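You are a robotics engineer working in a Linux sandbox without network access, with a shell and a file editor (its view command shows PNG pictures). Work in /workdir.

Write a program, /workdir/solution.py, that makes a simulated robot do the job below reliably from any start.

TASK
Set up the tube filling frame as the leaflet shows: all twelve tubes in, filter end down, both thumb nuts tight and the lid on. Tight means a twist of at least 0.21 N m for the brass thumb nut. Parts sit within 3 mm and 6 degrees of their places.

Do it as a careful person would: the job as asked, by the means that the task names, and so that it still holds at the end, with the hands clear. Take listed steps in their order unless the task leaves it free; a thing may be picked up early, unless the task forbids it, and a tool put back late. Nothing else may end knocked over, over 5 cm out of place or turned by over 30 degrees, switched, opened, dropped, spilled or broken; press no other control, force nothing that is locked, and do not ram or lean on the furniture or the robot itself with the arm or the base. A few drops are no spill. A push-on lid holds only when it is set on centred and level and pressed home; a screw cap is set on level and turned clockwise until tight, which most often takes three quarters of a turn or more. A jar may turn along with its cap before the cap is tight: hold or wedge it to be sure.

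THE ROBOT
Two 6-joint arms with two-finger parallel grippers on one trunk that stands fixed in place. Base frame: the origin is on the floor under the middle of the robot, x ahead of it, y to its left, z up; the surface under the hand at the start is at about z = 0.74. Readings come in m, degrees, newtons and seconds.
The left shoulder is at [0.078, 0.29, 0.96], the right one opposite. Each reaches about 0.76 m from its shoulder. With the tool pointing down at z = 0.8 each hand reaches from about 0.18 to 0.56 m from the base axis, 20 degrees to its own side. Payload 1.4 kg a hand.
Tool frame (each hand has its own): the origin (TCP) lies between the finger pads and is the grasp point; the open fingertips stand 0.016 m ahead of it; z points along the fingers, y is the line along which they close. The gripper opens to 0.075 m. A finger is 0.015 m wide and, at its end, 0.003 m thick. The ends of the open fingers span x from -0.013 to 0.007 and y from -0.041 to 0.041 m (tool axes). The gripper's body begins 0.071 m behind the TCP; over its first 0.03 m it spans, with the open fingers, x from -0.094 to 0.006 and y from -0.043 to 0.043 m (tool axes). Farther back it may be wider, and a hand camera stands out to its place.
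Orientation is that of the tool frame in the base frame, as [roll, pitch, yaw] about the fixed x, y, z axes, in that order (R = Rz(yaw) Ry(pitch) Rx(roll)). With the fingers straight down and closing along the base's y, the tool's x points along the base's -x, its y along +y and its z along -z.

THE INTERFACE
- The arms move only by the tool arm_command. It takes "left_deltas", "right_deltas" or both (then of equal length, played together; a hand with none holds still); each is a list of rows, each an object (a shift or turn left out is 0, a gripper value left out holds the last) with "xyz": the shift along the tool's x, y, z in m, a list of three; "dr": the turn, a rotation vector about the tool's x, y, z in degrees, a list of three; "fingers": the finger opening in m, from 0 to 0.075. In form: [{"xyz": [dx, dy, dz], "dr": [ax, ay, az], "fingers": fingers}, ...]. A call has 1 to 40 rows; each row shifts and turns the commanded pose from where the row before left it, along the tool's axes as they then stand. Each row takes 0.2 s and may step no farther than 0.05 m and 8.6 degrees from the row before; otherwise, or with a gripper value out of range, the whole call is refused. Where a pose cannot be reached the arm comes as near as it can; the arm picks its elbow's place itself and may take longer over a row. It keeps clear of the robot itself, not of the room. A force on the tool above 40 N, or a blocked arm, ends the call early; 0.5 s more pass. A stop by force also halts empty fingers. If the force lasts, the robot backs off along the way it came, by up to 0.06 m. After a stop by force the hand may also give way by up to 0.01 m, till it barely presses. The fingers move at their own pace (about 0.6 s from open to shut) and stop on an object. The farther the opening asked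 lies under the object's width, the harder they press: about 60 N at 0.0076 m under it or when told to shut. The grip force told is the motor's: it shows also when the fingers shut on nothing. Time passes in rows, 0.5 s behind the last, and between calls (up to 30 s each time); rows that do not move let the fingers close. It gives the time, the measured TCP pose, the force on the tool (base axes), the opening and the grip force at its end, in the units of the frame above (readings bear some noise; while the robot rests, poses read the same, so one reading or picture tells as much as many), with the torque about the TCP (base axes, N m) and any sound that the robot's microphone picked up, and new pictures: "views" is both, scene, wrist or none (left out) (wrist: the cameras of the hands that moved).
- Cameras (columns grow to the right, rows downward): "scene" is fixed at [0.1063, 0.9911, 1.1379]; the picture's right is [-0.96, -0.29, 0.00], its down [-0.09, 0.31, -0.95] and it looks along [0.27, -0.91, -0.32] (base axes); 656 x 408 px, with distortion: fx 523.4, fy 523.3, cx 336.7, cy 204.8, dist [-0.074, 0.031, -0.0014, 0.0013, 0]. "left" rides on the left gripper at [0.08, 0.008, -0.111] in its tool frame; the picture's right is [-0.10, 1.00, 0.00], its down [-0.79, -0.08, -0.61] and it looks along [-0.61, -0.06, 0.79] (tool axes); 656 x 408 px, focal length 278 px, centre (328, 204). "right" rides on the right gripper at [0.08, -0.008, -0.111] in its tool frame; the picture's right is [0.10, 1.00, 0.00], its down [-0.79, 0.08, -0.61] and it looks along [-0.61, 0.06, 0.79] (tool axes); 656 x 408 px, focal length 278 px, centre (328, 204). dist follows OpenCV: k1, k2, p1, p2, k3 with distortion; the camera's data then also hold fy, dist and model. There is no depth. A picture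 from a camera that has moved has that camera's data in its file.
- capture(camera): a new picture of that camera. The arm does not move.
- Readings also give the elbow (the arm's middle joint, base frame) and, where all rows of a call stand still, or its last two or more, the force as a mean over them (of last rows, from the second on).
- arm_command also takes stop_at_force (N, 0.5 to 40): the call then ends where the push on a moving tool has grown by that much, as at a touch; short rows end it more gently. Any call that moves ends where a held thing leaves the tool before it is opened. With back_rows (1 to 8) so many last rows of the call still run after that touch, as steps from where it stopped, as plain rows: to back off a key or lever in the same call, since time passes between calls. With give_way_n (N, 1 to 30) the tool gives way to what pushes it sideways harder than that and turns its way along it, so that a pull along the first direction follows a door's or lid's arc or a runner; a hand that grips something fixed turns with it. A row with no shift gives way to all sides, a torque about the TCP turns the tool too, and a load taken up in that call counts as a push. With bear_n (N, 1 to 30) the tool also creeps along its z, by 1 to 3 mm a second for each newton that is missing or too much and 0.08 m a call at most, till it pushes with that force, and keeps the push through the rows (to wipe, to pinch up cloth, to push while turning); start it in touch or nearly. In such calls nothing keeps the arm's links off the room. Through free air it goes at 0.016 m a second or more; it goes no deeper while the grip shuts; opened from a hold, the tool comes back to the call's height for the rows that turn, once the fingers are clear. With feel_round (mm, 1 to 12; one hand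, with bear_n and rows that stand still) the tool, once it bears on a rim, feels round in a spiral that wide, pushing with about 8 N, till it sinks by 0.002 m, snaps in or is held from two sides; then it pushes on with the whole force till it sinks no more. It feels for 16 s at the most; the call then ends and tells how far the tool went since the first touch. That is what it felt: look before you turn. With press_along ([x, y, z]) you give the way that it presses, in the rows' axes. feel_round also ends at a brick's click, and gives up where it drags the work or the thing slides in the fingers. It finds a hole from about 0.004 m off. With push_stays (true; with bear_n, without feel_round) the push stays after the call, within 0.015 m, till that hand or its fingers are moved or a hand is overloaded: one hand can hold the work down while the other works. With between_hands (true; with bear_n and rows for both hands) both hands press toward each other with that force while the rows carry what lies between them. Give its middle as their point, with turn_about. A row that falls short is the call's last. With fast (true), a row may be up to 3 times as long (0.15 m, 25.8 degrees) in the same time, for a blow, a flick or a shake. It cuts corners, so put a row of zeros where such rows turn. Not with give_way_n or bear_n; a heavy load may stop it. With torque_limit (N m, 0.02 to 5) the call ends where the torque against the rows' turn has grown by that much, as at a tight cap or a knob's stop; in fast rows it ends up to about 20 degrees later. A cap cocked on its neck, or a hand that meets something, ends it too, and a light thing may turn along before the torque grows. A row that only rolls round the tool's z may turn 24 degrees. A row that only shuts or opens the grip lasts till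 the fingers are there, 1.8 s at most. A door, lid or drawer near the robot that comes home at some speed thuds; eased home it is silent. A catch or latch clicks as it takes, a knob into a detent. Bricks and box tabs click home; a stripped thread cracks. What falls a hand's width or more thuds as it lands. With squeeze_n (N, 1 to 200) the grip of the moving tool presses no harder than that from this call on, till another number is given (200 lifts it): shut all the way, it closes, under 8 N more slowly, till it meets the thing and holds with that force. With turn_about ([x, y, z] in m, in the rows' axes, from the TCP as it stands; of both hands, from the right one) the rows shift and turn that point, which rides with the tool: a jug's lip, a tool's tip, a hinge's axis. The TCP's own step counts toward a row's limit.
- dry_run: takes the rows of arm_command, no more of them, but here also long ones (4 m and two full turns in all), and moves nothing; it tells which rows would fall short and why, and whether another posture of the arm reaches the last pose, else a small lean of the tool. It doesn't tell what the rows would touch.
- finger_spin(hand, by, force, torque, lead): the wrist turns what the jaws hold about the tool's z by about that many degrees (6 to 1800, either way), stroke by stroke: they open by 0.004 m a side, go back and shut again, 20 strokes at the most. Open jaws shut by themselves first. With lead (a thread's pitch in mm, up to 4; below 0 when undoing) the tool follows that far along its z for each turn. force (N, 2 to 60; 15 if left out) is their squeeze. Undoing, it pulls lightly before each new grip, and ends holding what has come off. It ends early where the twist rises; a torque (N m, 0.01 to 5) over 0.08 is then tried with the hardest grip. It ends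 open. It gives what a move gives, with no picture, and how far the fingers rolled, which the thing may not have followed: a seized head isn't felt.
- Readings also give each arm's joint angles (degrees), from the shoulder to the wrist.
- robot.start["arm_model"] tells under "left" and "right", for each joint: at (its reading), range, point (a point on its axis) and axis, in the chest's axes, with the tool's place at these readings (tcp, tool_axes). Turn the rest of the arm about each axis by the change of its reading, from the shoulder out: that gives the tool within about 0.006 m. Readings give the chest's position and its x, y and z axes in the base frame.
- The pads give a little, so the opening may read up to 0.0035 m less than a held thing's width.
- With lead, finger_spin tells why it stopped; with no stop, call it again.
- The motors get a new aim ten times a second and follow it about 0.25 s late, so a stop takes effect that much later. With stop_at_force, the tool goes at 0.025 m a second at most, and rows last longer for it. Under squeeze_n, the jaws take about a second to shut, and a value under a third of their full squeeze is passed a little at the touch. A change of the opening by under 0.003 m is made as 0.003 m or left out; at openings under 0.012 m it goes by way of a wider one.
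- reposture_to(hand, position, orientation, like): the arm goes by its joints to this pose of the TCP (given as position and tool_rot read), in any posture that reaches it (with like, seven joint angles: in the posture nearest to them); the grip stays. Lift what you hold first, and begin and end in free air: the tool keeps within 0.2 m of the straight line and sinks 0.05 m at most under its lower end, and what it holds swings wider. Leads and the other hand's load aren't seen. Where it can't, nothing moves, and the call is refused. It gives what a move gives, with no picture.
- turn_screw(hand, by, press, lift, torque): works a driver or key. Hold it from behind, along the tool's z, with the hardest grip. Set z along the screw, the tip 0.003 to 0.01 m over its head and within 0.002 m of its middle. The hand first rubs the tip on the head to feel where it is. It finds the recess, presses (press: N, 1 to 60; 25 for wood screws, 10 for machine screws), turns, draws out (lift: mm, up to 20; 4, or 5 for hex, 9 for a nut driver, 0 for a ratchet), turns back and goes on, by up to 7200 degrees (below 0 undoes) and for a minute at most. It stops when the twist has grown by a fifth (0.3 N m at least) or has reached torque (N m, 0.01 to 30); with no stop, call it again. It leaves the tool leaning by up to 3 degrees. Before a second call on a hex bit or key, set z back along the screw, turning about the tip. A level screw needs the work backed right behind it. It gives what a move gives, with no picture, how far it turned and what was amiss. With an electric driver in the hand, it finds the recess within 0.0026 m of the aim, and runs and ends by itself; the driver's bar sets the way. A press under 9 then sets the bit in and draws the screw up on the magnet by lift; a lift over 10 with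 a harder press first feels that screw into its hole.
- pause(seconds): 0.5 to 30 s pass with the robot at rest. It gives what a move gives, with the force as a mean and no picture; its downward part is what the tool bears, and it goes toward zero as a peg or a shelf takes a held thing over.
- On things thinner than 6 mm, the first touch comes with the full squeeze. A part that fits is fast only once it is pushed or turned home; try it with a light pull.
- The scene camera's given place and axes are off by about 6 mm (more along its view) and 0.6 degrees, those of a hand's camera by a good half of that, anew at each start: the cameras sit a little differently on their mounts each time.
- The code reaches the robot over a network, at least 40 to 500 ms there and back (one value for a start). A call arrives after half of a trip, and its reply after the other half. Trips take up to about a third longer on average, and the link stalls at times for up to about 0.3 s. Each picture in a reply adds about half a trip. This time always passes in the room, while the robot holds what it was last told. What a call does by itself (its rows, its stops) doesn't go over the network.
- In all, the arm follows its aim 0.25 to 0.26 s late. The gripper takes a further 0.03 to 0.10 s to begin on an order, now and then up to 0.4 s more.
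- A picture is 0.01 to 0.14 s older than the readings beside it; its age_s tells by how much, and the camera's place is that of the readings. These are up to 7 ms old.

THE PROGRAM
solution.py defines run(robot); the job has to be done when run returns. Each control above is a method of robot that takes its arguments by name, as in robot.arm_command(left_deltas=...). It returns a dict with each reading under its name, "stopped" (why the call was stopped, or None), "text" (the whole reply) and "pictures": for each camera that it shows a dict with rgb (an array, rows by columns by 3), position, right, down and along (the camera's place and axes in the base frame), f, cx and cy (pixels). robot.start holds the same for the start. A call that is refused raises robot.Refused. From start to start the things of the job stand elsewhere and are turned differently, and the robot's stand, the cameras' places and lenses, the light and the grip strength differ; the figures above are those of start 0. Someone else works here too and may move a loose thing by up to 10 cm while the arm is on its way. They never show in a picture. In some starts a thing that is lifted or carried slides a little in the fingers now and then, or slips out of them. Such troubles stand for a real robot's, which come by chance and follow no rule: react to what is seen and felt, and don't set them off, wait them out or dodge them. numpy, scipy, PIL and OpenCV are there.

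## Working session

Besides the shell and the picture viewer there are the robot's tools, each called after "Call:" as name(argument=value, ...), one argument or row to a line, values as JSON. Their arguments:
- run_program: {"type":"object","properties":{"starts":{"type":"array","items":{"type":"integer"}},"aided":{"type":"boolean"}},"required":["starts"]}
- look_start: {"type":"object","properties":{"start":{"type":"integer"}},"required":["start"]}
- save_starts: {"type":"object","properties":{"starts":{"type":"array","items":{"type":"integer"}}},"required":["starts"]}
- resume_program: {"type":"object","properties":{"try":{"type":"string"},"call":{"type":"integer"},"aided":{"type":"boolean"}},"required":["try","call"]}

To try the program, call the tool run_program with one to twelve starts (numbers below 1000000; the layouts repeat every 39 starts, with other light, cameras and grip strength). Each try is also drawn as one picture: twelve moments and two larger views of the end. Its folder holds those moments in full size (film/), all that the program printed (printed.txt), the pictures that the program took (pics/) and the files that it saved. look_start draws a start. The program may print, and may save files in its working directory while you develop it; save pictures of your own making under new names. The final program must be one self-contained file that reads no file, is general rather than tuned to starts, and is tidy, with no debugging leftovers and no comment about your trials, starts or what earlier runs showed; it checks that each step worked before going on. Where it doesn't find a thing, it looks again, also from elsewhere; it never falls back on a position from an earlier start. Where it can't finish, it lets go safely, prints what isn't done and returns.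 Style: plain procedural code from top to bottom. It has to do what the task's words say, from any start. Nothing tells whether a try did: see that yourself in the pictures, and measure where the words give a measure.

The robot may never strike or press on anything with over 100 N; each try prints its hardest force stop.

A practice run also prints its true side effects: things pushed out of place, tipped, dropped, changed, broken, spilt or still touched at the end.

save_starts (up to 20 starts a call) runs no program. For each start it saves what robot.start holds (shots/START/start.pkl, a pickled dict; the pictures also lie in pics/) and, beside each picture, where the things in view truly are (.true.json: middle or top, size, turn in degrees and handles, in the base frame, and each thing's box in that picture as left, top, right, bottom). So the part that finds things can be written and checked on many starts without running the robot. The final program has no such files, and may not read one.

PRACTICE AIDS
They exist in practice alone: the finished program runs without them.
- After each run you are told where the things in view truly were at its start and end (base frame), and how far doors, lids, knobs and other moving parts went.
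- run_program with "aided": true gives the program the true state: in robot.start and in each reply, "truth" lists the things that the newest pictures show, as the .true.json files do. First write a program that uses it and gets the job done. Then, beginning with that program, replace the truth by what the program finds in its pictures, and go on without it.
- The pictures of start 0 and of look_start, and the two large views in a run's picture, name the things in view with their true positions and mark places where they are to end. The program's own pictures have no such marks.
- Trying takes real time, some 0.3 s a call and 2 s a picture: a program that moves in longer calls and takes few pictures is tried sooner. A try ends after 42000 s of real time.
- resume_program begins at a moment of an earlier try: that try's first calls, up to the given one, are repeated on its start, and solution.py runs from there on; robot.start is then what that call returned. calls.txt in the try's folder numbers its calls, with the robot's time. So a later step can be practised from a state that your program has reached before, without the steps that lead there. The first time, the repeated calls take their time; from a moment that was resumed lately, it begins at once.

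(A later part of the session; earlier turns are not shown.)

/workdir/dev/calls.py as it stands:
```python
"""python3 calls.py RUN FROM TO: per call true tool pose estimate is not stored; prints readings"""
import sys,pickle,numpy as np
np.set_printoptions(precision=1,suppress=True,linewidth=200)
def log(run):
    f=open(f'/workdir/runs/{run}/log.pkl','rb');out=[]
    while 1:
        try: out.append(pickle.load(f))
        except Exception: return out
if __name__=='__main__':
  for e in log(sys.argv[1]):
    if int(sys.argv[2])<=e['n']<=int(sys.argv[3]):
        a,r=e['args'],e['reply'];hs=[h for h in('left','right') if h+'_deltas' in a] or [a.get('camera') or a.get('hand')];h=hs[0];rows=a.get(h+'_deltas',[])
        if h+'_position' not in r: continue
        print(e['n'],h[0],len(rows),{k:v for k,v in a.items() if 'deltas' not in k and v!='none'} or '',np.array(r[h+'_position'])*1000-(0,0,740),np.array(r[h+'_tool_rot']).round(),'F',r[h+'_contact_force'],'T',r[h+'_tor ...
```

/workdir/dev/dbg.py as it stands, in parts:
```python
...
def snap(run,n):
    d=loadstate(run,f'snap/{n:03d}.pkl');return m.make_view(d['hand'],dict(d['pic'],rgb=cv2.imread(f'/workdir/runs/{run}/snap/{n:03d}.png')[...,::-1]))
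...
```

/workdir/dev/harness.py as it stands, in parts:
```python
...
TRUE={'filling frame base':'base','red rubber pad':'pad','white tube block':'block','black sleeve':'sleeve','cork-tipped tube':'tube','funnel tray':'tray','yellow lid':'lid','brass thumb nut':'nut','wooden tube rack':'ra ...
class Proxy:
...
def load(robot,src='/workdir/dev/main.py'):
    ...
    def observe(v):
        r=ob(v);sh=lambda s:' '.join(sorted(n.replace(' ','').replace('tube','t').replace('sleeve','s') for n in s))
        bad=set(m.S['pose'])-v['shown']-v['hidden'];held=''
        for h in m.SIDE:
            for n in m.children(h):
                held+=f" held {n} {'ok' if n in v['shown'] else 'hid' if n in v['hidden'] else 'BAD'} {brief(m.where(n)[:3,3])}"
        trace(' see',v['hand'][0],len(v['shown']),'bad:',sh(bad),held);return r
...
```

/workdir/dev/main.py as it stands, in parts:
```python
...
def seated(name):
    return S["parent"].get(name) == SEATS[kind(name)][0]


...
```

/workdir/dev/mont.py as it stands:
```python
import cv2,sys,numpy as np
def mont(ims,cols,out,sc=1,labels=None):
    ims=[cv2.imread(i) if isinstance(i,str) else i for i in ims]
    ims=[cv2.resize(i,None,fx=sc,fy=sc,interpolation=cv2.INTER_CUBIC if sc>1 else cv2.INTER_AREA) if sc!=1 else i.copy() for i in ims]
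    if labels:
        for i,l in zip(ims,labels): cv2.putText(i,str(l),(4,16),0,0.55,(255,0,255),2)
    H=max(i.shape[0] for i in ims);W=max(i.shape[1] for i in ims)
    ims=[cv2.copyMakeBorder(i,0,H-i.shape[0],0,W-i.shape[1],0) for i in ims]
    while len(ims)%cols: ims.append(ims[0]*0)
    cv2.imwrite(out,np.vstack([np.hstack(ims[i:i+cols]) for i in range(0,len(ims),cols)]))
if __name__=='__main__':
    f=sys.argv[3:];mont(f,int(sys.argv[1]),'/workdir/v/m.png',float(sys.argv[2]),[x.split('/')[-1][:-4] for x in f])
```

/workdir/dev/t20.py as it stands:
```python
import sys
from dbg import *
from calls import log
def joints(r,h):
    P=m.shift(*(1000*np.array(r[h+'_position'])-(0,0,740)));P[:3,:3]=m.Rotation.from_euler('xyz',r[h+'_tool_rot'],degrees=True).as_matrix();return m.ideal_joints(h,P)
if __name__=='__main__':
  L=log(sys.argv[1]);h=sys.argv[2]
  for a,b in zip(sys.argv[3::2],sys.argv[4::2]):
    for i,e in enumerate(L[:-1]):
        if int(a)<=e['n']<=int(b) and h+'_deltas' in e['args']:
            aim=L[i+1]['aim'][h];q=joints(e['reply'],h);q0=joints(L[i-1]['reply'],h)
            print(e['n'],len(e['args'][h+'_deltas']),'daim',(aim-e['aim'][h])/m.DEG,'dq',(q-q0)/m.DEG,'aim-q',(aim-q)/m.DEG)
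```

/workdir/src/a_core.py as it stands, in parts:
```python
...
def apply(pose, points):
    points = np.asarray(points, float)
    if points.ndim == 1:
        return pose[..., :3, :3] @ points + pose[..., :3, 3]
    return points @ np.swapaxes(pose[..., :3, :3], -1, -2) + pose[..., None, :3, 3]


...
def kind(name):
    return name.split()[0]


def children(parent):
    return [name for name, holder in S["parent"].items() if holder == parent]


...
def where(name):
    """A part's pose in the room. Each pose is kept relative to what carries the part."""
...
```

Call:
run_program(
  starts=[23,1,9,80],
  aided=true,
)

```text
start 23: the program ran to its end; ended at 874 s after 715 calls; force stops 1, the hardest at 48 N; side effects: hw tube is still touched; picture: runs/027_start23/film.png
truly, at the start (base frame, m): filling frame base middle [0.364, -0.036, 0.816], turned 172.0 degrees; red rubber pad middle [0.584, 0.262, 0.744], turned 90.0 degrees; white tube block middle [0.456, 0.254, 0.755], turned -96.0 degrees; cork-tipped tube middle [0.325, 0.27, 0.796], turned -89.0 degrees; cork-tipped tube middle [0.326, 0.238, 0.796], turned -89.0 degrees; cork-tipped tube middle [0.327, 0.206, 0.796], turned -89.0 degrees; cork-tipped tube middle [0.327, 0.174, 0.796], turned -89.0 degrees; cork-tipped tube middle [0.328, 0.142, 0.796], turned -89.0 degrees; cork-tipped tube middle [0.328, 0.11, 0.796], turned -89.0 degrees; cork-tipped tube middle [0.289, 0.27, 0.796], turned -89.0 degrees; cork-tipped tube middle [0.29, 0.238, 0.796], turned -89.0 degrees; cork-tipped tube middle [0.291, 0.206, 0.796], turned -89.0 degrees; cork-tipped tube middle [0.291, 0.174, 0.796], turned -89.0 degrees; cork-tipped tube middle [0.292, 0.142, 0.796], turned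 -89.0 degrees; cork-tipped tube middle [0.292, 0.11, 0.796], turned -89.0 degrees; black sleeve middle [0.365, -0.305, 0.775], turned 100.0 degrees
truly, at the end (base frame, m): filling frame base middle [0.364, -0.036, 0.816], turned 172.0 degrees; red rubber pad middle [0.364, -0.036, 0.76], turned 172.0 degrees; white tube block middle [0.364, -0.036, 0.779], turned -8.0 degrees; cork-tipped tube middle [0.327, 0.27, 0.796], turned -89.0 degrees; cork-tipped tube middle [0.327, 0.238, 0.796], turned -89.0 degrees; cork-tipped tube middle [0.328, 0.206, 0.796], turned -89.0 degrees; cork-tipped tube middle [0.328, 0.174, 0.796], turned -89.0 degrees; cork-tipped tube middle [0.328, 0.142, 0.796], turned -89.0 degrees; cork-tipped tube middle [0.329, 0.11, 0.796], turned -89.0 degrees; cork-tipped tube middle [0.434, -0.061, 0.849], turned -53.0 degrees; cork-tipped tube middle [0.291, 0.238, 0.796], turned -89.0 degrees; cork-tipped tube middle [0.292, 0.206, 0.796], turned -89.0 degrees; cork-tipped tube middle [0.292, 0.174, 0.796], turned -89.0 degrees; cork-tipped tube middle [0.292, 0.142, 0.796], turned -89.0 degrees; cork-tipped tube middle [0.293, 0.11, 0.796], turned -89.0 degrees; black sleeve middle [0.365, -0.305, 0.775], turned 100.0 degrees
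.assemble(m.done)
    ~~~~~~~~~~^^^^^^^^
  File "/workdir/runs/027_start23/main_used.py", line 2033, in assemble
    persist(advance, next_tube() if kind(step) == "tube" else step)
    ~~~~~~~^^^^^^^^^^^^^^^^^^^^^^^^^^^^^^^^^^^^^^^^^^^^^^^^^^^^^^^^
  File "/workdir/dev/harness.py", line 46, in g
    try: r=f(*a,**k)
           ~^^^^^^^^
  File "/workdir/runs/027_start23/main_used.py", line 1951, in persist
    if step(*arguments):
       ~~~~^^^^^^^^^^^^
  File "/workdir/runs/027_start23/main_used.py", line 1916, in advance
    if not put_in_frame(hand, name):
           ~~~~~~~~~~~~^^^^^^^^^^^^
  File "/workdir/dev/harness.py", line 46, in g
    try: r=f(*a,**k)
           ~^^^^^^^^
  File "/workdir/runs/027_start23/main_used.py", line 1840, in put_in_frame
    thread(hand, name, seat)
    ~~~~~~^^^^^^^^^^^^^^^^^^
  File "solution.py", line 25, in thread
    raise ValueError
ValueError

done to ['block'] 715 calls 873 s 45 cpu 1 retries

start 1: the program ran to its end; ended at 910 s after 646 calls; force stops 0; side effects: hw pad is still touched; picture: runs/027_start1/film.png
truly, at the start (base frame, m): filling frame base middle [0.406, 0.12, 0.816], turned -12.0 degrees; red rubber pad middle [0.622, 0.271, 0.744], turned -90.0 degrees; white tube block middle [0.449, 0.402, 0.755], turned -99.0 degrees; cork-tipped tube middle [0.318, 0.404, 0.796], turned -81.0 degrees; cork-tipped tube middle [0.323, 0.372, 0.796], turned -81.0 degrees; cork-tipped tube middle [0.328, 0.341, 0.796], turned -81.0 degrees; cork-tipped tube middle [0.332, 0.309, 0.796], turned -81.0 degrees; cork-tipped tube middle [0.337, 0.277, 0.796], turned -81.0 degrees; cork-tipped tube middle [0.342, 0.246, 0.796], turned -81.0 degrees; cork-tipped tube middle [0.282, 0.398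, 0.796], turned -81.0 degrees; cork-tipped tube middle [0.287, 0.367, 0.796], turned -81.0 degrees; cork-tipped tube middle [0.292, 0.335, 0.796], turned -81.0 degrees; cork-tipped tube middle [0.297, 0.304, 0.796], turned -81.0 degrees; cork-tipped tube middle [0.302, 0.272, 0.796], turned -81.0 degrees; cork-tipped tube middle [0.306, 0.24, 0.796], turned -81.0 degrees; black sleeve middle [0.427, -0.294, 0.775], turned 18.0 degrees
truly, at the end (base frame, m): filling frame base middle [0.378, 0.101, 0.816], turned -3.0 degrees; red rubber pad middle [0.38, 0.1, 0.925], turned -2.0 degrees; white tube block middle [0.449, 0.402, 0.755], turned -99.0 degrees; cork-tipped tube middle [0.318, 0.404, 0.796], turned -81.0 degrees; cork-tipped tube middle [0.323, 0.372, 0.796], turned -81.0 degrees; cork-tipped tube middle [0.328, 0.341, 0.796], turned -81.0 degrees; cork-tipped tube middle [0.332, 0.309, 0.796], turned -81.0 degrees; cork-tipped tube middle [0.337, 0.277, 0.796], turned -81.0 degrees; cork-tipped tube middle [0.342, 0.246, 0.796], turned -81.0 degrees; cork-tipped tube middle [0.282, 0.398, 0.796], turned -81.0 degrees; cork-tipped tube middle [0.287, 0.367, 0.796], turned -81.0 degrees; cork-tipped tube middle [0.292, 0.335, 0.796], turned -81.0 degrees; cork-tipped tube middle [0.297, 0.304, 0.796], turned -81.0 degrees; cork-tipped tube middle [0.302, 0.272, 0.796], turned -81.0 degrees; cork-tipped tube middle [0.306, 0.24, 0.796], turned -81.0 degrees; black sleeve middle [0.427, -0.294, 0.775], turned 18.0 degrees
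FAILED no room to set the pad down
done to ['base'] 646 calls 910 s 77 cpu 5 retries

start 9: the program ran to its end; ended at 355 s after 139 calls; force stops 1, the hardest at 47 N; side effects: none; picture: runs/027_start9/film.png
truly, at the start (base frame, m): filling frame base middle [0.5, 0.003, 0.816], turned -100.0 degrees; red rubber pad middle [0.587, 0.328, 0.744], turned -82.0 degrees; white tube block middle [0.447, 0.29, 0.755], turned -84.0 degrees; cork-tipped tube middle [0.308, 0.383, 0.796], turned -84.0 degrees; cork-tipped tube middle [0.311, 0.351, 0.796], turned -84.0 degrees; cork-tipped tube middle [0.314, 0.319, 0.796], turned -84.0 degrees; cork-tipped tube middle [0.317, 0.287, 0.796], turned -84.0 degrees; cork-tipped tube middle [0.32, 0.255, 0.796], turned -84.0 degrees; cork-tipped tube middle [0.323, 0.223, 0.796], turned -84.0 degrees; cork-tipped tube middle [0.272, 0.379, 0.796], turned -84.0 degrees; cork-tipped tube middle [0.275, 0.347, 0.796], turned -84.0 degrees; cork-tipped tube middle [0.278, 0.315, 0.796], turned -84.0 degrees; cork-tipped tube middle [0.281, 0.284, 0.796], turned -84.0 degrees; cork-tipped tube middle [0.284, 0.252, 0.796], turned -84.0 degrees; cork-tipped tube middle [0.287, 0.22, 0.796], turned -84.0 degrees; black sleeve middle [0.296, -0.202, 0.775], turned 42.0 degrees
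truly, at the end (base frame, m): filling frame base middle [0.386, -0.014, 0.816], turned -118.0 degrees; red rubber pad middle [0.386, -0.014, 0.76], turned -118.0 degrees; white tube block middle [0.386, -0.014, 0.779], turned -118.0 degrees; cork-tipped tube middle [0.308, 0.383, 0.796], turned -84.0 degrees; cork-tipped tube middle [0.311, 0.351, 0.796], turned -84.0 degrees; cork-tipped tube middle [0.314, 0.319, 0.796], turned -84.0 degrees; cork-tipped tube middle [0.317, 0.287, 0.796], turned -84.0 degrees; cork-tipped tube middle [0.32, 0.255, 0.796], turned -84.0 degrees; cork-tipped tube middle [0.323, 0.223, 0.796], turned -84.0 degrees; cork-tipped tube middle [0.272, 0.379, 0.796], turned -84.0 degrees; cork-tipped tube middle [0.275, 0.347, 0.796], turned -84.0 degrees; cork-tipped tube middle [0.278, 0.315, 0.796], turned -84.0 degrees; cork-tipped tube middle [0.281, 0.284, 0.796], turned -84.0 degrees; cork-tipped tube middle [0.284, 0.252, 0.796], turned -84.0 degrees; cork-tipped tube middle [0.287, 0.22, 0.796], turned -84.0 degrees; black sleeve middle [0.296, -0.202, 0.775], turned 42.0 degrees
done to ['block'] 139 calls 355 s 36 cpu 1 retries

start 80: the program ran to its end; ended at 412 s after 134 calls; force stops 0; side effects: none; picture: runs/027_start80/film.png
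truly, at the start (base frame, m): filling frame base middle [0.384, 0.164, 0.816], turned 88.0 degrees; red rubber pad middle [0.585, 0.437, 0.744], turned -89.0 degrees; white tube block middle [0.504, 0.476, 0.755], turned -90.0 degrees; cork-tipped tube middle [0.387, 0.512, 0.796], turned -113.0 degrees; cork-tipped tube middle [0.374, 0.483, 0.796], turned -113.0 degrees; cork-tipped tube middle [0.362, 0.454, 0.796], turned -113.0 degrees; cork-tipped tube middle [0.349, 0.424, 0.796], turned -113.0 degrees; cork-tipped tube middle [0.336, 0.395, 0.796], turned -113.0 degrees; cork-tipped tube middle [0.324, 0.365, 0.796], turned -113.0 degrees; cork-tipped tube middle [0.354, 0.527, 0.796], turned -113.0 degrees; cork-tipped tube middle [0.341, 0.497, 0.796], turned -113.0 degrees; cork-tipped tube middle [0.328, 0.468, 0.796], turned -113.0 degrees; cork-tipped tube middle [0.316, 0.439, 0.796], turned -113.0 degrees; cork-tipped tube middle [0.303, 0.409, 0.796], turned -113.0 degrees; cork-tipped tube middle [0.291, 0.38, 0.796], turned -113.0 degrees; black sleeve middle [0.433, -0.269, 0.775], turned -169.0 degrees
truly, at the end (base frame, m): filling frame base middle [0.363, 0.13, 0.816], turned 81.0 degrees; red rubber pad middle [0.431, 0.289, 0.754], turned -179.0 degrees; white tube block middle [0.402, 0.65, 0.755], turned -170.0 degrees; cork-tipped tube middle [0.387, 0.512, 0.796], turned -113.0 degrees; cork-tipped tube middle [0.374, 0.483, 0.796], turned -113.0 degrees; cork-tipped tube middle [0.362, 0.454, 0.796], turned -113.0 degrees; cork-tipped tube middle [0.349, 0.424, 0.796], turned -113.0 degrees; cork-tipped tube middle [0.336, 0.395, 0.796], turned -113.0 degrees; cork-tipped tube middle [0.324, 0.365, 0.796], turned -113.0 degrees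; cork-tipped tube middle [0.354, 0.527, 0.796], turned -113.0 degrees; cork-tipped tube middle [0.341, 0.497, 0.796], turned -113.0 degrees; cork-tipped tube middle [0.328, 0.468, 0.796], turned -113.0 degrees; cork-tipped tube middle [0.316, 0.439, 0.796], turned -113.0 degrees; cork-tipped tube middle [0.303, 0.409, 0.796], turned -113.0 degrees; cork-tipped tube middle [0.291, 0.38, 0.796], turned -113.0 degrees; black sleeve middle [0.433, -0.269, 0.775], turned -169.0 degrees
FAILED out of reach
done to ['base'] 134 calls 411 s 59 cpu 5 retries
```

```bash
cd /workdir/runs; grep EXP 027_start23/trace.txt | cut -d' ' -f4- | tr -s ' '; grep -c . 027_start23/trace.txt; grep RAISE 027_start23/trace.txt
```

```text
 EXP 0 [0.3 0.4 3.6] [ 1.6 0.6 -1.4] [ 1.6 0.6 -1.4] [ 1.2 1.3 -3.7] [ 2.1 0.3 -2.3] [-6.3, 5.6, 3.5] --
 EXP 1 [-4.8 0.1 1.5] [-2.2 0.1 -1.5] [-2.2 0.1 -1.5] [ 0.9 -0.8 -6.5] [ 1.3 -0.1 -6.1] [-3.9, 3.8, -0.8] IN
 EXP 2 [-4.2 0.9 4.2] [ 4.7 1.6 -0.1] [ 5.8 -0.3 -0.2] [ 4.3 0.2 -2.9] [ 4.9 -1.7 -1.6] [-6.0, 4.8, 5.9] --
 EXP 3 [ 0.6 -0.6 4.3] [ 6. 0.7 -2.1] [10.5 0.1 -1.7] [10.3 0.1 -3.3] [11. -1.2 -2. ] [-4.2, 4.6, 3.6] --
 EXP 0 [-0.3 0.3 3.3] [ 1.5 0.2 -2.5] [ 1.5 0.2 -2.5] [ 1.6 0.4 -7.3] [ 2. 0.1 -6.5] [-4.4, 3.4, 0.5] IN
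 EXP 1 [-2.6 0.1 4. ] [ 7.2 0.2 -0. ] [ 7.2 0.2 -0. ] [ 6.1 0.3 -3.4] [ 6.8 0.3 -2.5] [1.0, -1.4, 6.4] --
 EXP 2 [-4.3 -0.2 1.3] [ 0.2 0.5 -1.5] [ 4.3 -1.1 -1. ] [ 2.4 0.2 -6.2] [ 2.7 -0.5 -5.4] [-5.3, 4.9, -0.2] --
 EXP 3 [-2.2 -0.1 4.6] [ 0.1 -0.3 -2.5] [ 6.8 -0.1 -1.6] [ 6.2 -0.1 -3.5] [ 6.8 -1.3 -2.7] [-5.8, 4.8, 5.5] --
 EXP 0 [-0.1 -0.4 3.8] [ 1.8 -0.8 -0.7] [ 1.8 -0.8 -0.7] [ 1.8 -0.7 -7.2] [ 2.2 -0.4 -6.7] [-4.7, 4.6, -0.4] IN
 EXP 1 [-0.9 -0.1 3.6] [ 6.1 -0.1 -1.8] [ 6.1 -0.1 -1.8] [ 5.6 -0.1 -4. ] [ 6.4 -0.7 -2.5] [-4.6, 5.1, 4.4] --
 EXP 2 [-1.6 0.4 3.9] [ 1.1 0.6 -2.5] [ 5.6 0.2 -0.8] [ 3.1 0.6 -7.1] [ 2.6 -0.4 -7.2] [-1.0, 2.1, 0.4] IN
 EXP 3 [-0.3 -0.2 3.7] [ 7.6 -0.3 -0.7] [ 7.2 0.6 -1.9] [ 8.9 -0.3 -3.9] [ 9.5 -0.6 -2.4] [-5.0, 4.1, 2.9] --
 EXP 0 [0. 0.3 4.8] [-1.5 0.2 -1.5] [-1.5 0.2 -1.5] [ 2. -0.1 -6.8] [ 2.1 0.3 -6.6] [-2.8, 2.2, 1.2] IN
 EXP 1 [-4.3 -0.1 1.8] [ 0.7 -0.9 -1.6] [ 0.7 -0.9 -1.6] [ 2.7 -1. -5.7] [ 3.1 -0.1 -5. ] [-5.3, 3.8, 0.5] --
 EXP 2 [-0.2 0.1 4.6] [ 6.3 0. -2.3] [ 9. 0.5 -2.1] [ 8.4 0.4 -4.1] [ 8.9 -0.4 -2.6] [-5.4, 5.3, 4.4] --
 EXP 3 [-4.3 -0.2 2.6] [ 1. 0.4 -1.7] [ 1.4 -0.2 -3.1] [ 1.5 0.6 -5.3] [ 1.9 -0.3 -4.6] [-3.5, 2.4, 1.2] --
 EXP 0 [ 0.4 -0.3 3.2] [-0.3 -0.5 -2.1] [-0.3 -0.5 -2.1] [ 2.5 -0.3 -6.5] [ 2.8 -0.6 -5.5] [-5.3, 4.6, -0.1] IN
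 EXP 1 [-4.7 -0. 4.8] [ 4.4 -0.7 -1.9] [ 4.4 -0.7 -1.9] [ 2.3 -0.7 -7.4] [ 2.6 -0.5 -6.3] [-3.4, 4.1, 0.5] IN
 EXP 2 [-6.2 0.3 2.6] [-0.5 -0.5 -1.9] [ 2. 0.8 -1.3] [ 1.9 1. -5.4] [ 2.1 -0.3 -4.4] [-2.3, 2.3, 1.1] --
 EXP 3 [-2.1 -0.3 2.9] [ 5.2 0.6 -1.3] [ 5.2 0.4 -2.8] [ 6.6 0.6 -4.3] [ 7.5 -0. -3. ] [-4.9, 2.9, 3.6] --
 EXP 0 [0.1 0.1 3.5] [-1. -0.1 -2.8] [-1. -0.1 -2.8] [ 2.1 -0.5 -6. ] [ 2.4 -0.1 -5. ] [0.5, -0.8, 1.6] --
 EXP 1 [ 1. -0.1 4.4] [ 4.2 0.7 -4.9] [ 4.2 0.7 -4.9] [ 3.9 -0. -9.3] [ 3.2 0.2 -8.9] [-3.9, 3.7, -0.8] IN
 EXP 2 [-2.6 -0.6 4.6] [ 3.6 0.1 -2.4] [ 7.3 -0.6 -2.3] [ 7.8 -1. -3.9] [ 8.4 -1.5 -2.6] [-5.1, 4.1, 3.3] --
 EXP 3 [-2.8 0.6 4.2] [ 1.7 0. -2.7] [ 5.5 0.5 -2. ] [ 5.6 0.4 -3.8] [ 6.2 -1.4 -2.7] [-5.4, 5.5, 4.1] --
 EXP 0 [0.6 0.2 4.3] [ 2.9 0.7 -0.5] [ 2.9 0.7 -0.5] [ 1.9 0. -4.8] [ 2.1 0.2 -4.3] [-4.0, 4.3, 1.4] --
 EXP 1 [-2.1 0.8 4.5] [ 4.8 0.6 -2. ] [ 4.8 0.6 -2. ] [ 9.1 0.8 -3.9] [ 9.5 0.6 -2.9] [-5.5, 3.8, 3.1] --
 EXP 2 [-3.1 -0.7 4.9] [ 1.5 -0.8 -3.1] [ 8.3 1. -2.2] [ 8.2 0.5 -3.9] [ 8.6 -1.1 -2.5] [-5.9, 4.5, 4.7] --
 EXP 3 [-4.1 0.1 2. ] [-1.7 0.7 -2.8] [ 2.3 -0.8 -2.1] [ 2.2 -1.1 -4. ] [ 2.5 -2.6 -2.5] [-5.5, 5.5, 5.4] --
 EXP 0 [-0.4 -0. 2.7] [ 0.5 -0.3 -1.5] [ 0.5 -0.3 -1.5] [ 2.5 -0.4 -6. ] [ 2.8 -0.6 -4.9] [-5.3, 4.3, 0.0] --
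 EXP 1 [-3.1 -0.2 2.7] [ 2.3 -0.7 -1.8] [ 2.3 -0.7 -1.8] [ 2.7 -0.5 -6.2] [ 2.9 -0.5 -5.3] [-4.2, 5.2, -0.5] --
 EXP 2 [-4. -0.5 1.8] [ 1. 0. -2.] [ 1.4 -0.1 -2.3] [ 2.6 -0.3 -4.8] [ 3.1 -1.1 -4. ] [-3.8, 3.5, 1.2] --
 EXP 3 [-2.9 -0.2 4.4] [ 2. -0.1 -2.6] [ 3.7 0.8 -3.4] [ 3.1 0.8 -7.7] [ 3.1 0.3 -7. ] [-5.4, 4.0, -0.7] IN
260
c38 p24 t122    RAISE stopped in row 7 (left hand): the force on the tool passed its limit a
```

```bash
cd /workdir/dev
grep -v EXP ../runs/027_start23/trace.txt | cut -c1-130 | sed -n 1,48p; python3 t20.py 027_start23 left 100 135 2>&1 | cut -c1-170 | head -40
```

```text
c17 p16 t62  persist station_base
c17 p16 t62  persist advance pad
c17 p16 t62   pick left pad <-46,0,18>
c18 p17 t82     see l 12 bad: t1 t2 t3 
c20 p17 t87    grip left pad
c21 p17 t89     = None open 52.8 grip 50.6 F [-9.6, -0.1, 1.4] T [0.04, -0.07, 0.02]
c23 p18 t93     see l 10 bad: t1 t2 t3 t4 t5  held pad ok [572.7 268.1  86. ]
c23 p18 t93   put_in_frame left pad
c24 p19 t100     see l 12 bad:   held pad ok [368.5 -33.9 179.4]
c25 p19 t102    thread left pad <0,0,16>
c25 p19 t102     line_up left pad <0,0,16> 139 [0. 0.]
c29 p20 t105       see l 14 bad:   held pad ok [368.3 -32.  155.4]
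c29 p20 t105      watch_over left pad
c30 p21 t110        see r 10 bad: t12 t2 t3 t5 t9  held pad ok [367.4 -29.3 159.4]
c33 p22 t113       see l 14 bad:   held pad ok [370.6 -33.5 149.1]
c35 p23 t116       see l 14 bad:   held pad ok [367.8 -31.6 157.2]
c37 p24 t119      see l 14 bad:   held pad ok [366.3 -29.5 145.4]
c38 p24 t122      ! stopped in row 7 (left hand): the force on the tool passed its limit at 48 N 
c38 p24 t122    RAISE stopped in row 7 (left hand): the force on the tool passed its limit a
c38 p24 t122   PRINT Trying again: stopped in row 7 (left hand): the fo
c38 p24 t122   recover
c40 p24 t125   put_in_frame left pad
c41 p25 t126     see l 13 bad:   held pad ok [367.1 -30.7 176. ]
c42 p25 t129    thread left pad <0,0,16>
c42 p25 t129     line_up left pad <0,0,16> 139 [0. 0.]
c45 p26 t130       see l 14 bad:   held pad ok [367.9 -31.7 156. ]
c45 p26 t130      watch_over left pad
c46 p27 t134        see r 10 bad: t10 t12 t2 t3 t5 t7 t8  held pad ok [366.3 -32.  162.1]
c53 p28 t140       see l 14 bad:   held pad ok [368.9 -30.3 147.9]
c56 p29 t144       see l 14 bad:   held pad ok [368.9 -30.7 155.1]
c59 p30 t146       see l 14 bad:   held pad ok [367.9 -30.9 156.1]
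c61 p31 t149      see l 13 bad:   held pad ok [368.9 -32.7 144. ]
c62 p31 t154    let_go left pad base <368,-31,17> #6
c64 p32 t158      see l 13 bad:  
c64 p32 t158  persist advance block
c64 p32 t158   pick left block <-1,0,23>
c66 p33 t167     see l 7 bad: base t12 
c71 p33 t175    grip left block
c72 p33 t177     = None open 55.9 grip 50.5 F [3.0, -0.2, 6.0] T [-0.04, -0.2, -0.09]
c74 p34 t180     see l 9 bad: t12 t4  held block ok [466.7 258.8  94.8]
c74 p34 t180   put_in_frame left block
c75 p35 t186     see l 5 bad:   held block ok [367.7 -35.5 179.1]
c76 p35 t188    thread left block <0,0,24>
c76 p35 t188     line_up left block <0,0,24> 131 [0. 0.]
c83 p36 t194       see l 7 bad:   held block ok [365.9 -29.7 153.4]
c83 p36 t194      watch_over left block
c84 p37 t200        see r 9 bad: t3  held block ok [366.  -29.9 154.1]
c87 p38 t202       see l 6 bad:   held block ok [367.8 -31.4 154.6]
100 6 daim [ 0.2  1.   1.5 -2.8  0.2 -0.2] dq [ 0.   0.9  1.2 -2.6  0.1 -0.1] aim-q [-0.1  0.8  0.5 -2.2  1.7 -0.6]
101 6 daim [0. 0. 0. 0. 0. 0.] dq [ 0.1  0.1  0.4 -0.5  0.2 -0.2] aim-q [-0.2  0.7  0.1 -1.8  1.5 -0.4]
102 7 daim [-0.  -4.7 -4.5  9.3 -0.  -0. ] dq [-0.3 -4.2 -4.6  8.7 -0.  -0.2] aim-q [ 0.1  0.2  0.2 -1.1  1.5 -0.3]
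103 9 daim [ -0.1  -6.  -18.2  24.4  -0.2  -0.2] dq [ -0.5  -5.8 -18.2  23.7   0.   -0.6] aim-q [ 0.4  0.1  0.2 -0.4  1.2  0.1]
104 17 daim [-49.2  51.2 -49.2 -26.  -33.7 -82.8] dq [-48.8  51.3 -48.3 -25.6 -32.5 -82.2] aim-q [ 0.   0.  -0.8 -0.8  0.  -0.5]
105 10 daim [-0.3  0.6  3.9 -4.3 -0.2 -0.7] dq [-0.3  0.9  3.3 -4.2 -0.3 -0.8] aim-q [ 0.  -0.3 -0.2 -0.9  0.2 -0.3]
106 1 daim [ 0.1  0.  -0.5  0.   0.   0. ] dq [ 0.2  0.1 -0.5  0.   0.1 -0. ] aim-q [-0.  -0.4 -0.2 -1.   0.  -0.3]
107 1 daim [-0.1 -0.5  0.3  0.   0.   0. ] dq [-0.  -0.  -0.1  0.   0.   0.1] aim-q [-0.1 -0.8  0.2 -1.   0.  -0.4]
108 1 daim [-0.   0.5  0.1  0.   0.   0. ] dq [-0.1 -0.1  0.9 -0.2  0.  -0. ] aim-q [-0.  -0.3 -0.5 -0.8  0.  -0.4]
109 2 daim [ 0.1 -0.5 -0.6  0.   0.   0. ] dq [ 0.1  0.1 -1.4  0.1 -0.  -0. ] aim-q [ 0.  -0.9  0.3 -0.9  0.1 -0.4]
110 2 daim [ 0.  -0.   0.8  0.   0.   0. ] dq [ 0.  -0.1  1.  -0.1 -0.   0. ] aim-q [ 0.  -0.8 -0.  -0.8  0.1 -0.4]
111 1 daim [-0.   0.5 -0.4  0.   0.   0. ] dq [-0.   0.1  0.  -0.1 -0.  -0. ] aim-q [ 0.1 -0.4 -0.4 -0.7  0.1 -0.3]
Traceback (most recent call last):
  File "/workdir/dev/t20.py", line 11, in <module>
    aim=L[i+1]['aim'][h];q=joints(e['reply'],h);q0=joints(L[i-1]['reply'],h)
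                                                   ~~~~~~^^^^^^^^^^^^^^^^^^^
  File "/workdir/dev/t20.py", line 5, in joints
    P=m.shift(*(1000*np.array(r[h+'_position'])-(0,0,740)));P[:3,:3]=m.Rotation.from_euler('xyz',r[h+'_tool_rot'],degrees=True).as_matrix();return m.ideal_joints(h,P)
                              ~^^^^^^^^^^^^^^^
KeyError: 'left_position'
```

```bash
cd /workdir/dev; sed -i "s/q0=joints(L\[i-1\]\['reply'\],h)/q0=joints([x for x in L[:i] if h+'_position' in x['reply']][-1]['reply'],h)/" t20.py; cat > t24.py <<'EOF'
"""t24 RUN a b: estimate minus truth after each picture"""
import sys
from dbg import *
from calls import log
from harness import TRUE
MID=dict(base=75.5,pad=4,block=15,tube=50,sleeve=35.5)
run=sys.argv[1];L={e['n']:e for e in log(run)}
def errs(truth,names):
    out=[]
    for n in names:
        p=m.apply(m.where(n),(0,0,MID[m.kind(n)]));T=[np.array(t['middle'])*1000-(0,0,740) for t in truth if TRUE.get(t['name'])==m.kind(n) and 'middle' in t]
        if T: d=min((p-t for t in T),key=m.length);out.append(f'{n} {d.round(1)}')
    return ' '.join(out)
if __name__=='__main__':
  for n in range(int(sys.argv[2]),int(sys.argv[3])+1):
    v=snap(run,n);d=pickle.load(open(f'/workdir/runs/{run}/snap/{n:03d}.pkl','rb'));tr=L[d['call']]['reply'].get('truth') or []
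    held=m.children('left')+m.children('right');names=held+['base']+(['block'] if m.seated('block') else [])
    a=errs(tr,held);m.observe(v)
    tilt=[m.where(h)[2,:2]/m.DEG for h in held]
    print(n,v['hand'][0],'pre',a,'| post',errs(tr,names),'tilt',*tilt)
EOF
python3 t24.py 027_start23 17 56 2>&1 | cut -c1-170
```

```text
17 l pre  | post  tilt
18 l pre  | post  tilt [-0.2  0.6]
19 l pre  | post  tilt [0.5 0.1]
20 l pre  | post  tilt [-0.1 -0.4]
21 r pre  | post  tilt [ 0.6 -1.4]
22 l pre  | post  tilt [-0.5 -0.7]
23 l pre  | post  tilt [-0.3  0.3]
24 l pre  | post  tilt [-0.1  1.1]
25 l pre  | post  tilt [-1.   0.7]
26 l pre  | post  tilt [-0.4  0.1]
27 r pre  | post  tilt [-0.2  0.6]
28 l pre  | post  tilt [-0.5  0. ]
29 l pre  | post  tilt [-0.2 -0.1]
30 l pre  | post  tilt [-0.2  0.1]
31 l pre  | post  tilt [ 0.3 -1. ]
32 l pre  | post  tilt
33 l pre  | post  tilt
34 l pre  | post  tilt [-0.2 -2.2]
35 l pre  | post  tilt [-0.1  1. ]
36 l pre  | post  tilt [ 0.8 -0.4]
37 r pre  | post  tilt [ 0.7 -0.3]
38 l pre  | post  tilt [ 0.2 -0.1]
39 l pre  | post  tilt [ 0.2 -0. ]
40 l pre  | post  tilt
41 l pre  | post  tilt
42 l pre  | post  tilt [-0.6 -0.1]
43 l pre  | post  tilt [0.7 0.1]
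44 l pre  | post  tilt [0.4 0.1]
45 l pre  | post  tilt [-0.2  0. ]
46 l pre  | post  tilt [0.2 0.1]
47 l pre  | post  tilt [0.8 0.3]
48 l pre  | post  tilt [1.6 0.4]
49 l pre  | post  tilt [-0.7  0. ]
50 l pre  | post  tilt [0.2 0. ]
51 l pre  | post  tilt [0.1 0. ]
52 l pre  | post  tilt [0.8 0.2]
53 l pre  | post  tilt [1.3 0.2]
54 l pre  | post  tilt [1.5 0.3]
55 l pre  | post  tilt [1.8 0.3]
56 l pre  | post  tilt [2.2 0.3]
```

```bash
cd /workdir; ls; ls dev src runs; wc -l src/*.py
```

```text
chk.py
dev
pics
runs
shots
solution.py
src
start0
tab.py
truth.py
v
dev:
__pycache__
ba.py
ba0.pkl
ba1.pkl
ba2.pkl
build.py
cal0.pkl
cal0.py
calls.py
dbg.py
exp0.py
fing.pkl
harness.py
kin.py
main.py
mock.py
mont.py
msgs.py
rob.py
sim.py
t1.py
t10.py
t11.py
t12.py
t13.py
t14.py
t15.py
t16.py
t17.py
t18.py
t19.py
t2.py
t20.py
t21.py
t22.py
t23.py
t24.py
t3.py
t4.py
t5.py
t6.py
t7.py
t8.py
t9.py

runs:
003_start7
004_start0
005_start0
006_start0
007_start41
007_start43
007_start44
007_start53
007_start65
007_start68
007_start70
007_start75
008_start0
009_start0
010_start0
011_start0
012_start0
013_start0
014_start0
015_start0
016_start0
017_start0
018_start0
019_start0
020_start0
021_start0
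022_start0
023_start109
023_start80
023_start82
023_start92
024_start1
024_start23
024_start80
024_start9
025_start23
026_start23
027_start1
027_start23
027_start80
027_start9

src:
a_core.py
b_see.py
c_space.py
d_move.py
e_plan.py
f_watch.py
g_job.py
h_end.py
  330 src/a_core.py
  472 src/b_see.py
  219 src/c_space.py
  181 src/d_move.py
  352 src/e_plan.py
  133 src/f_watch.py
  276 src/g_job.py
   85 src/h_end.py
 2048 total
```

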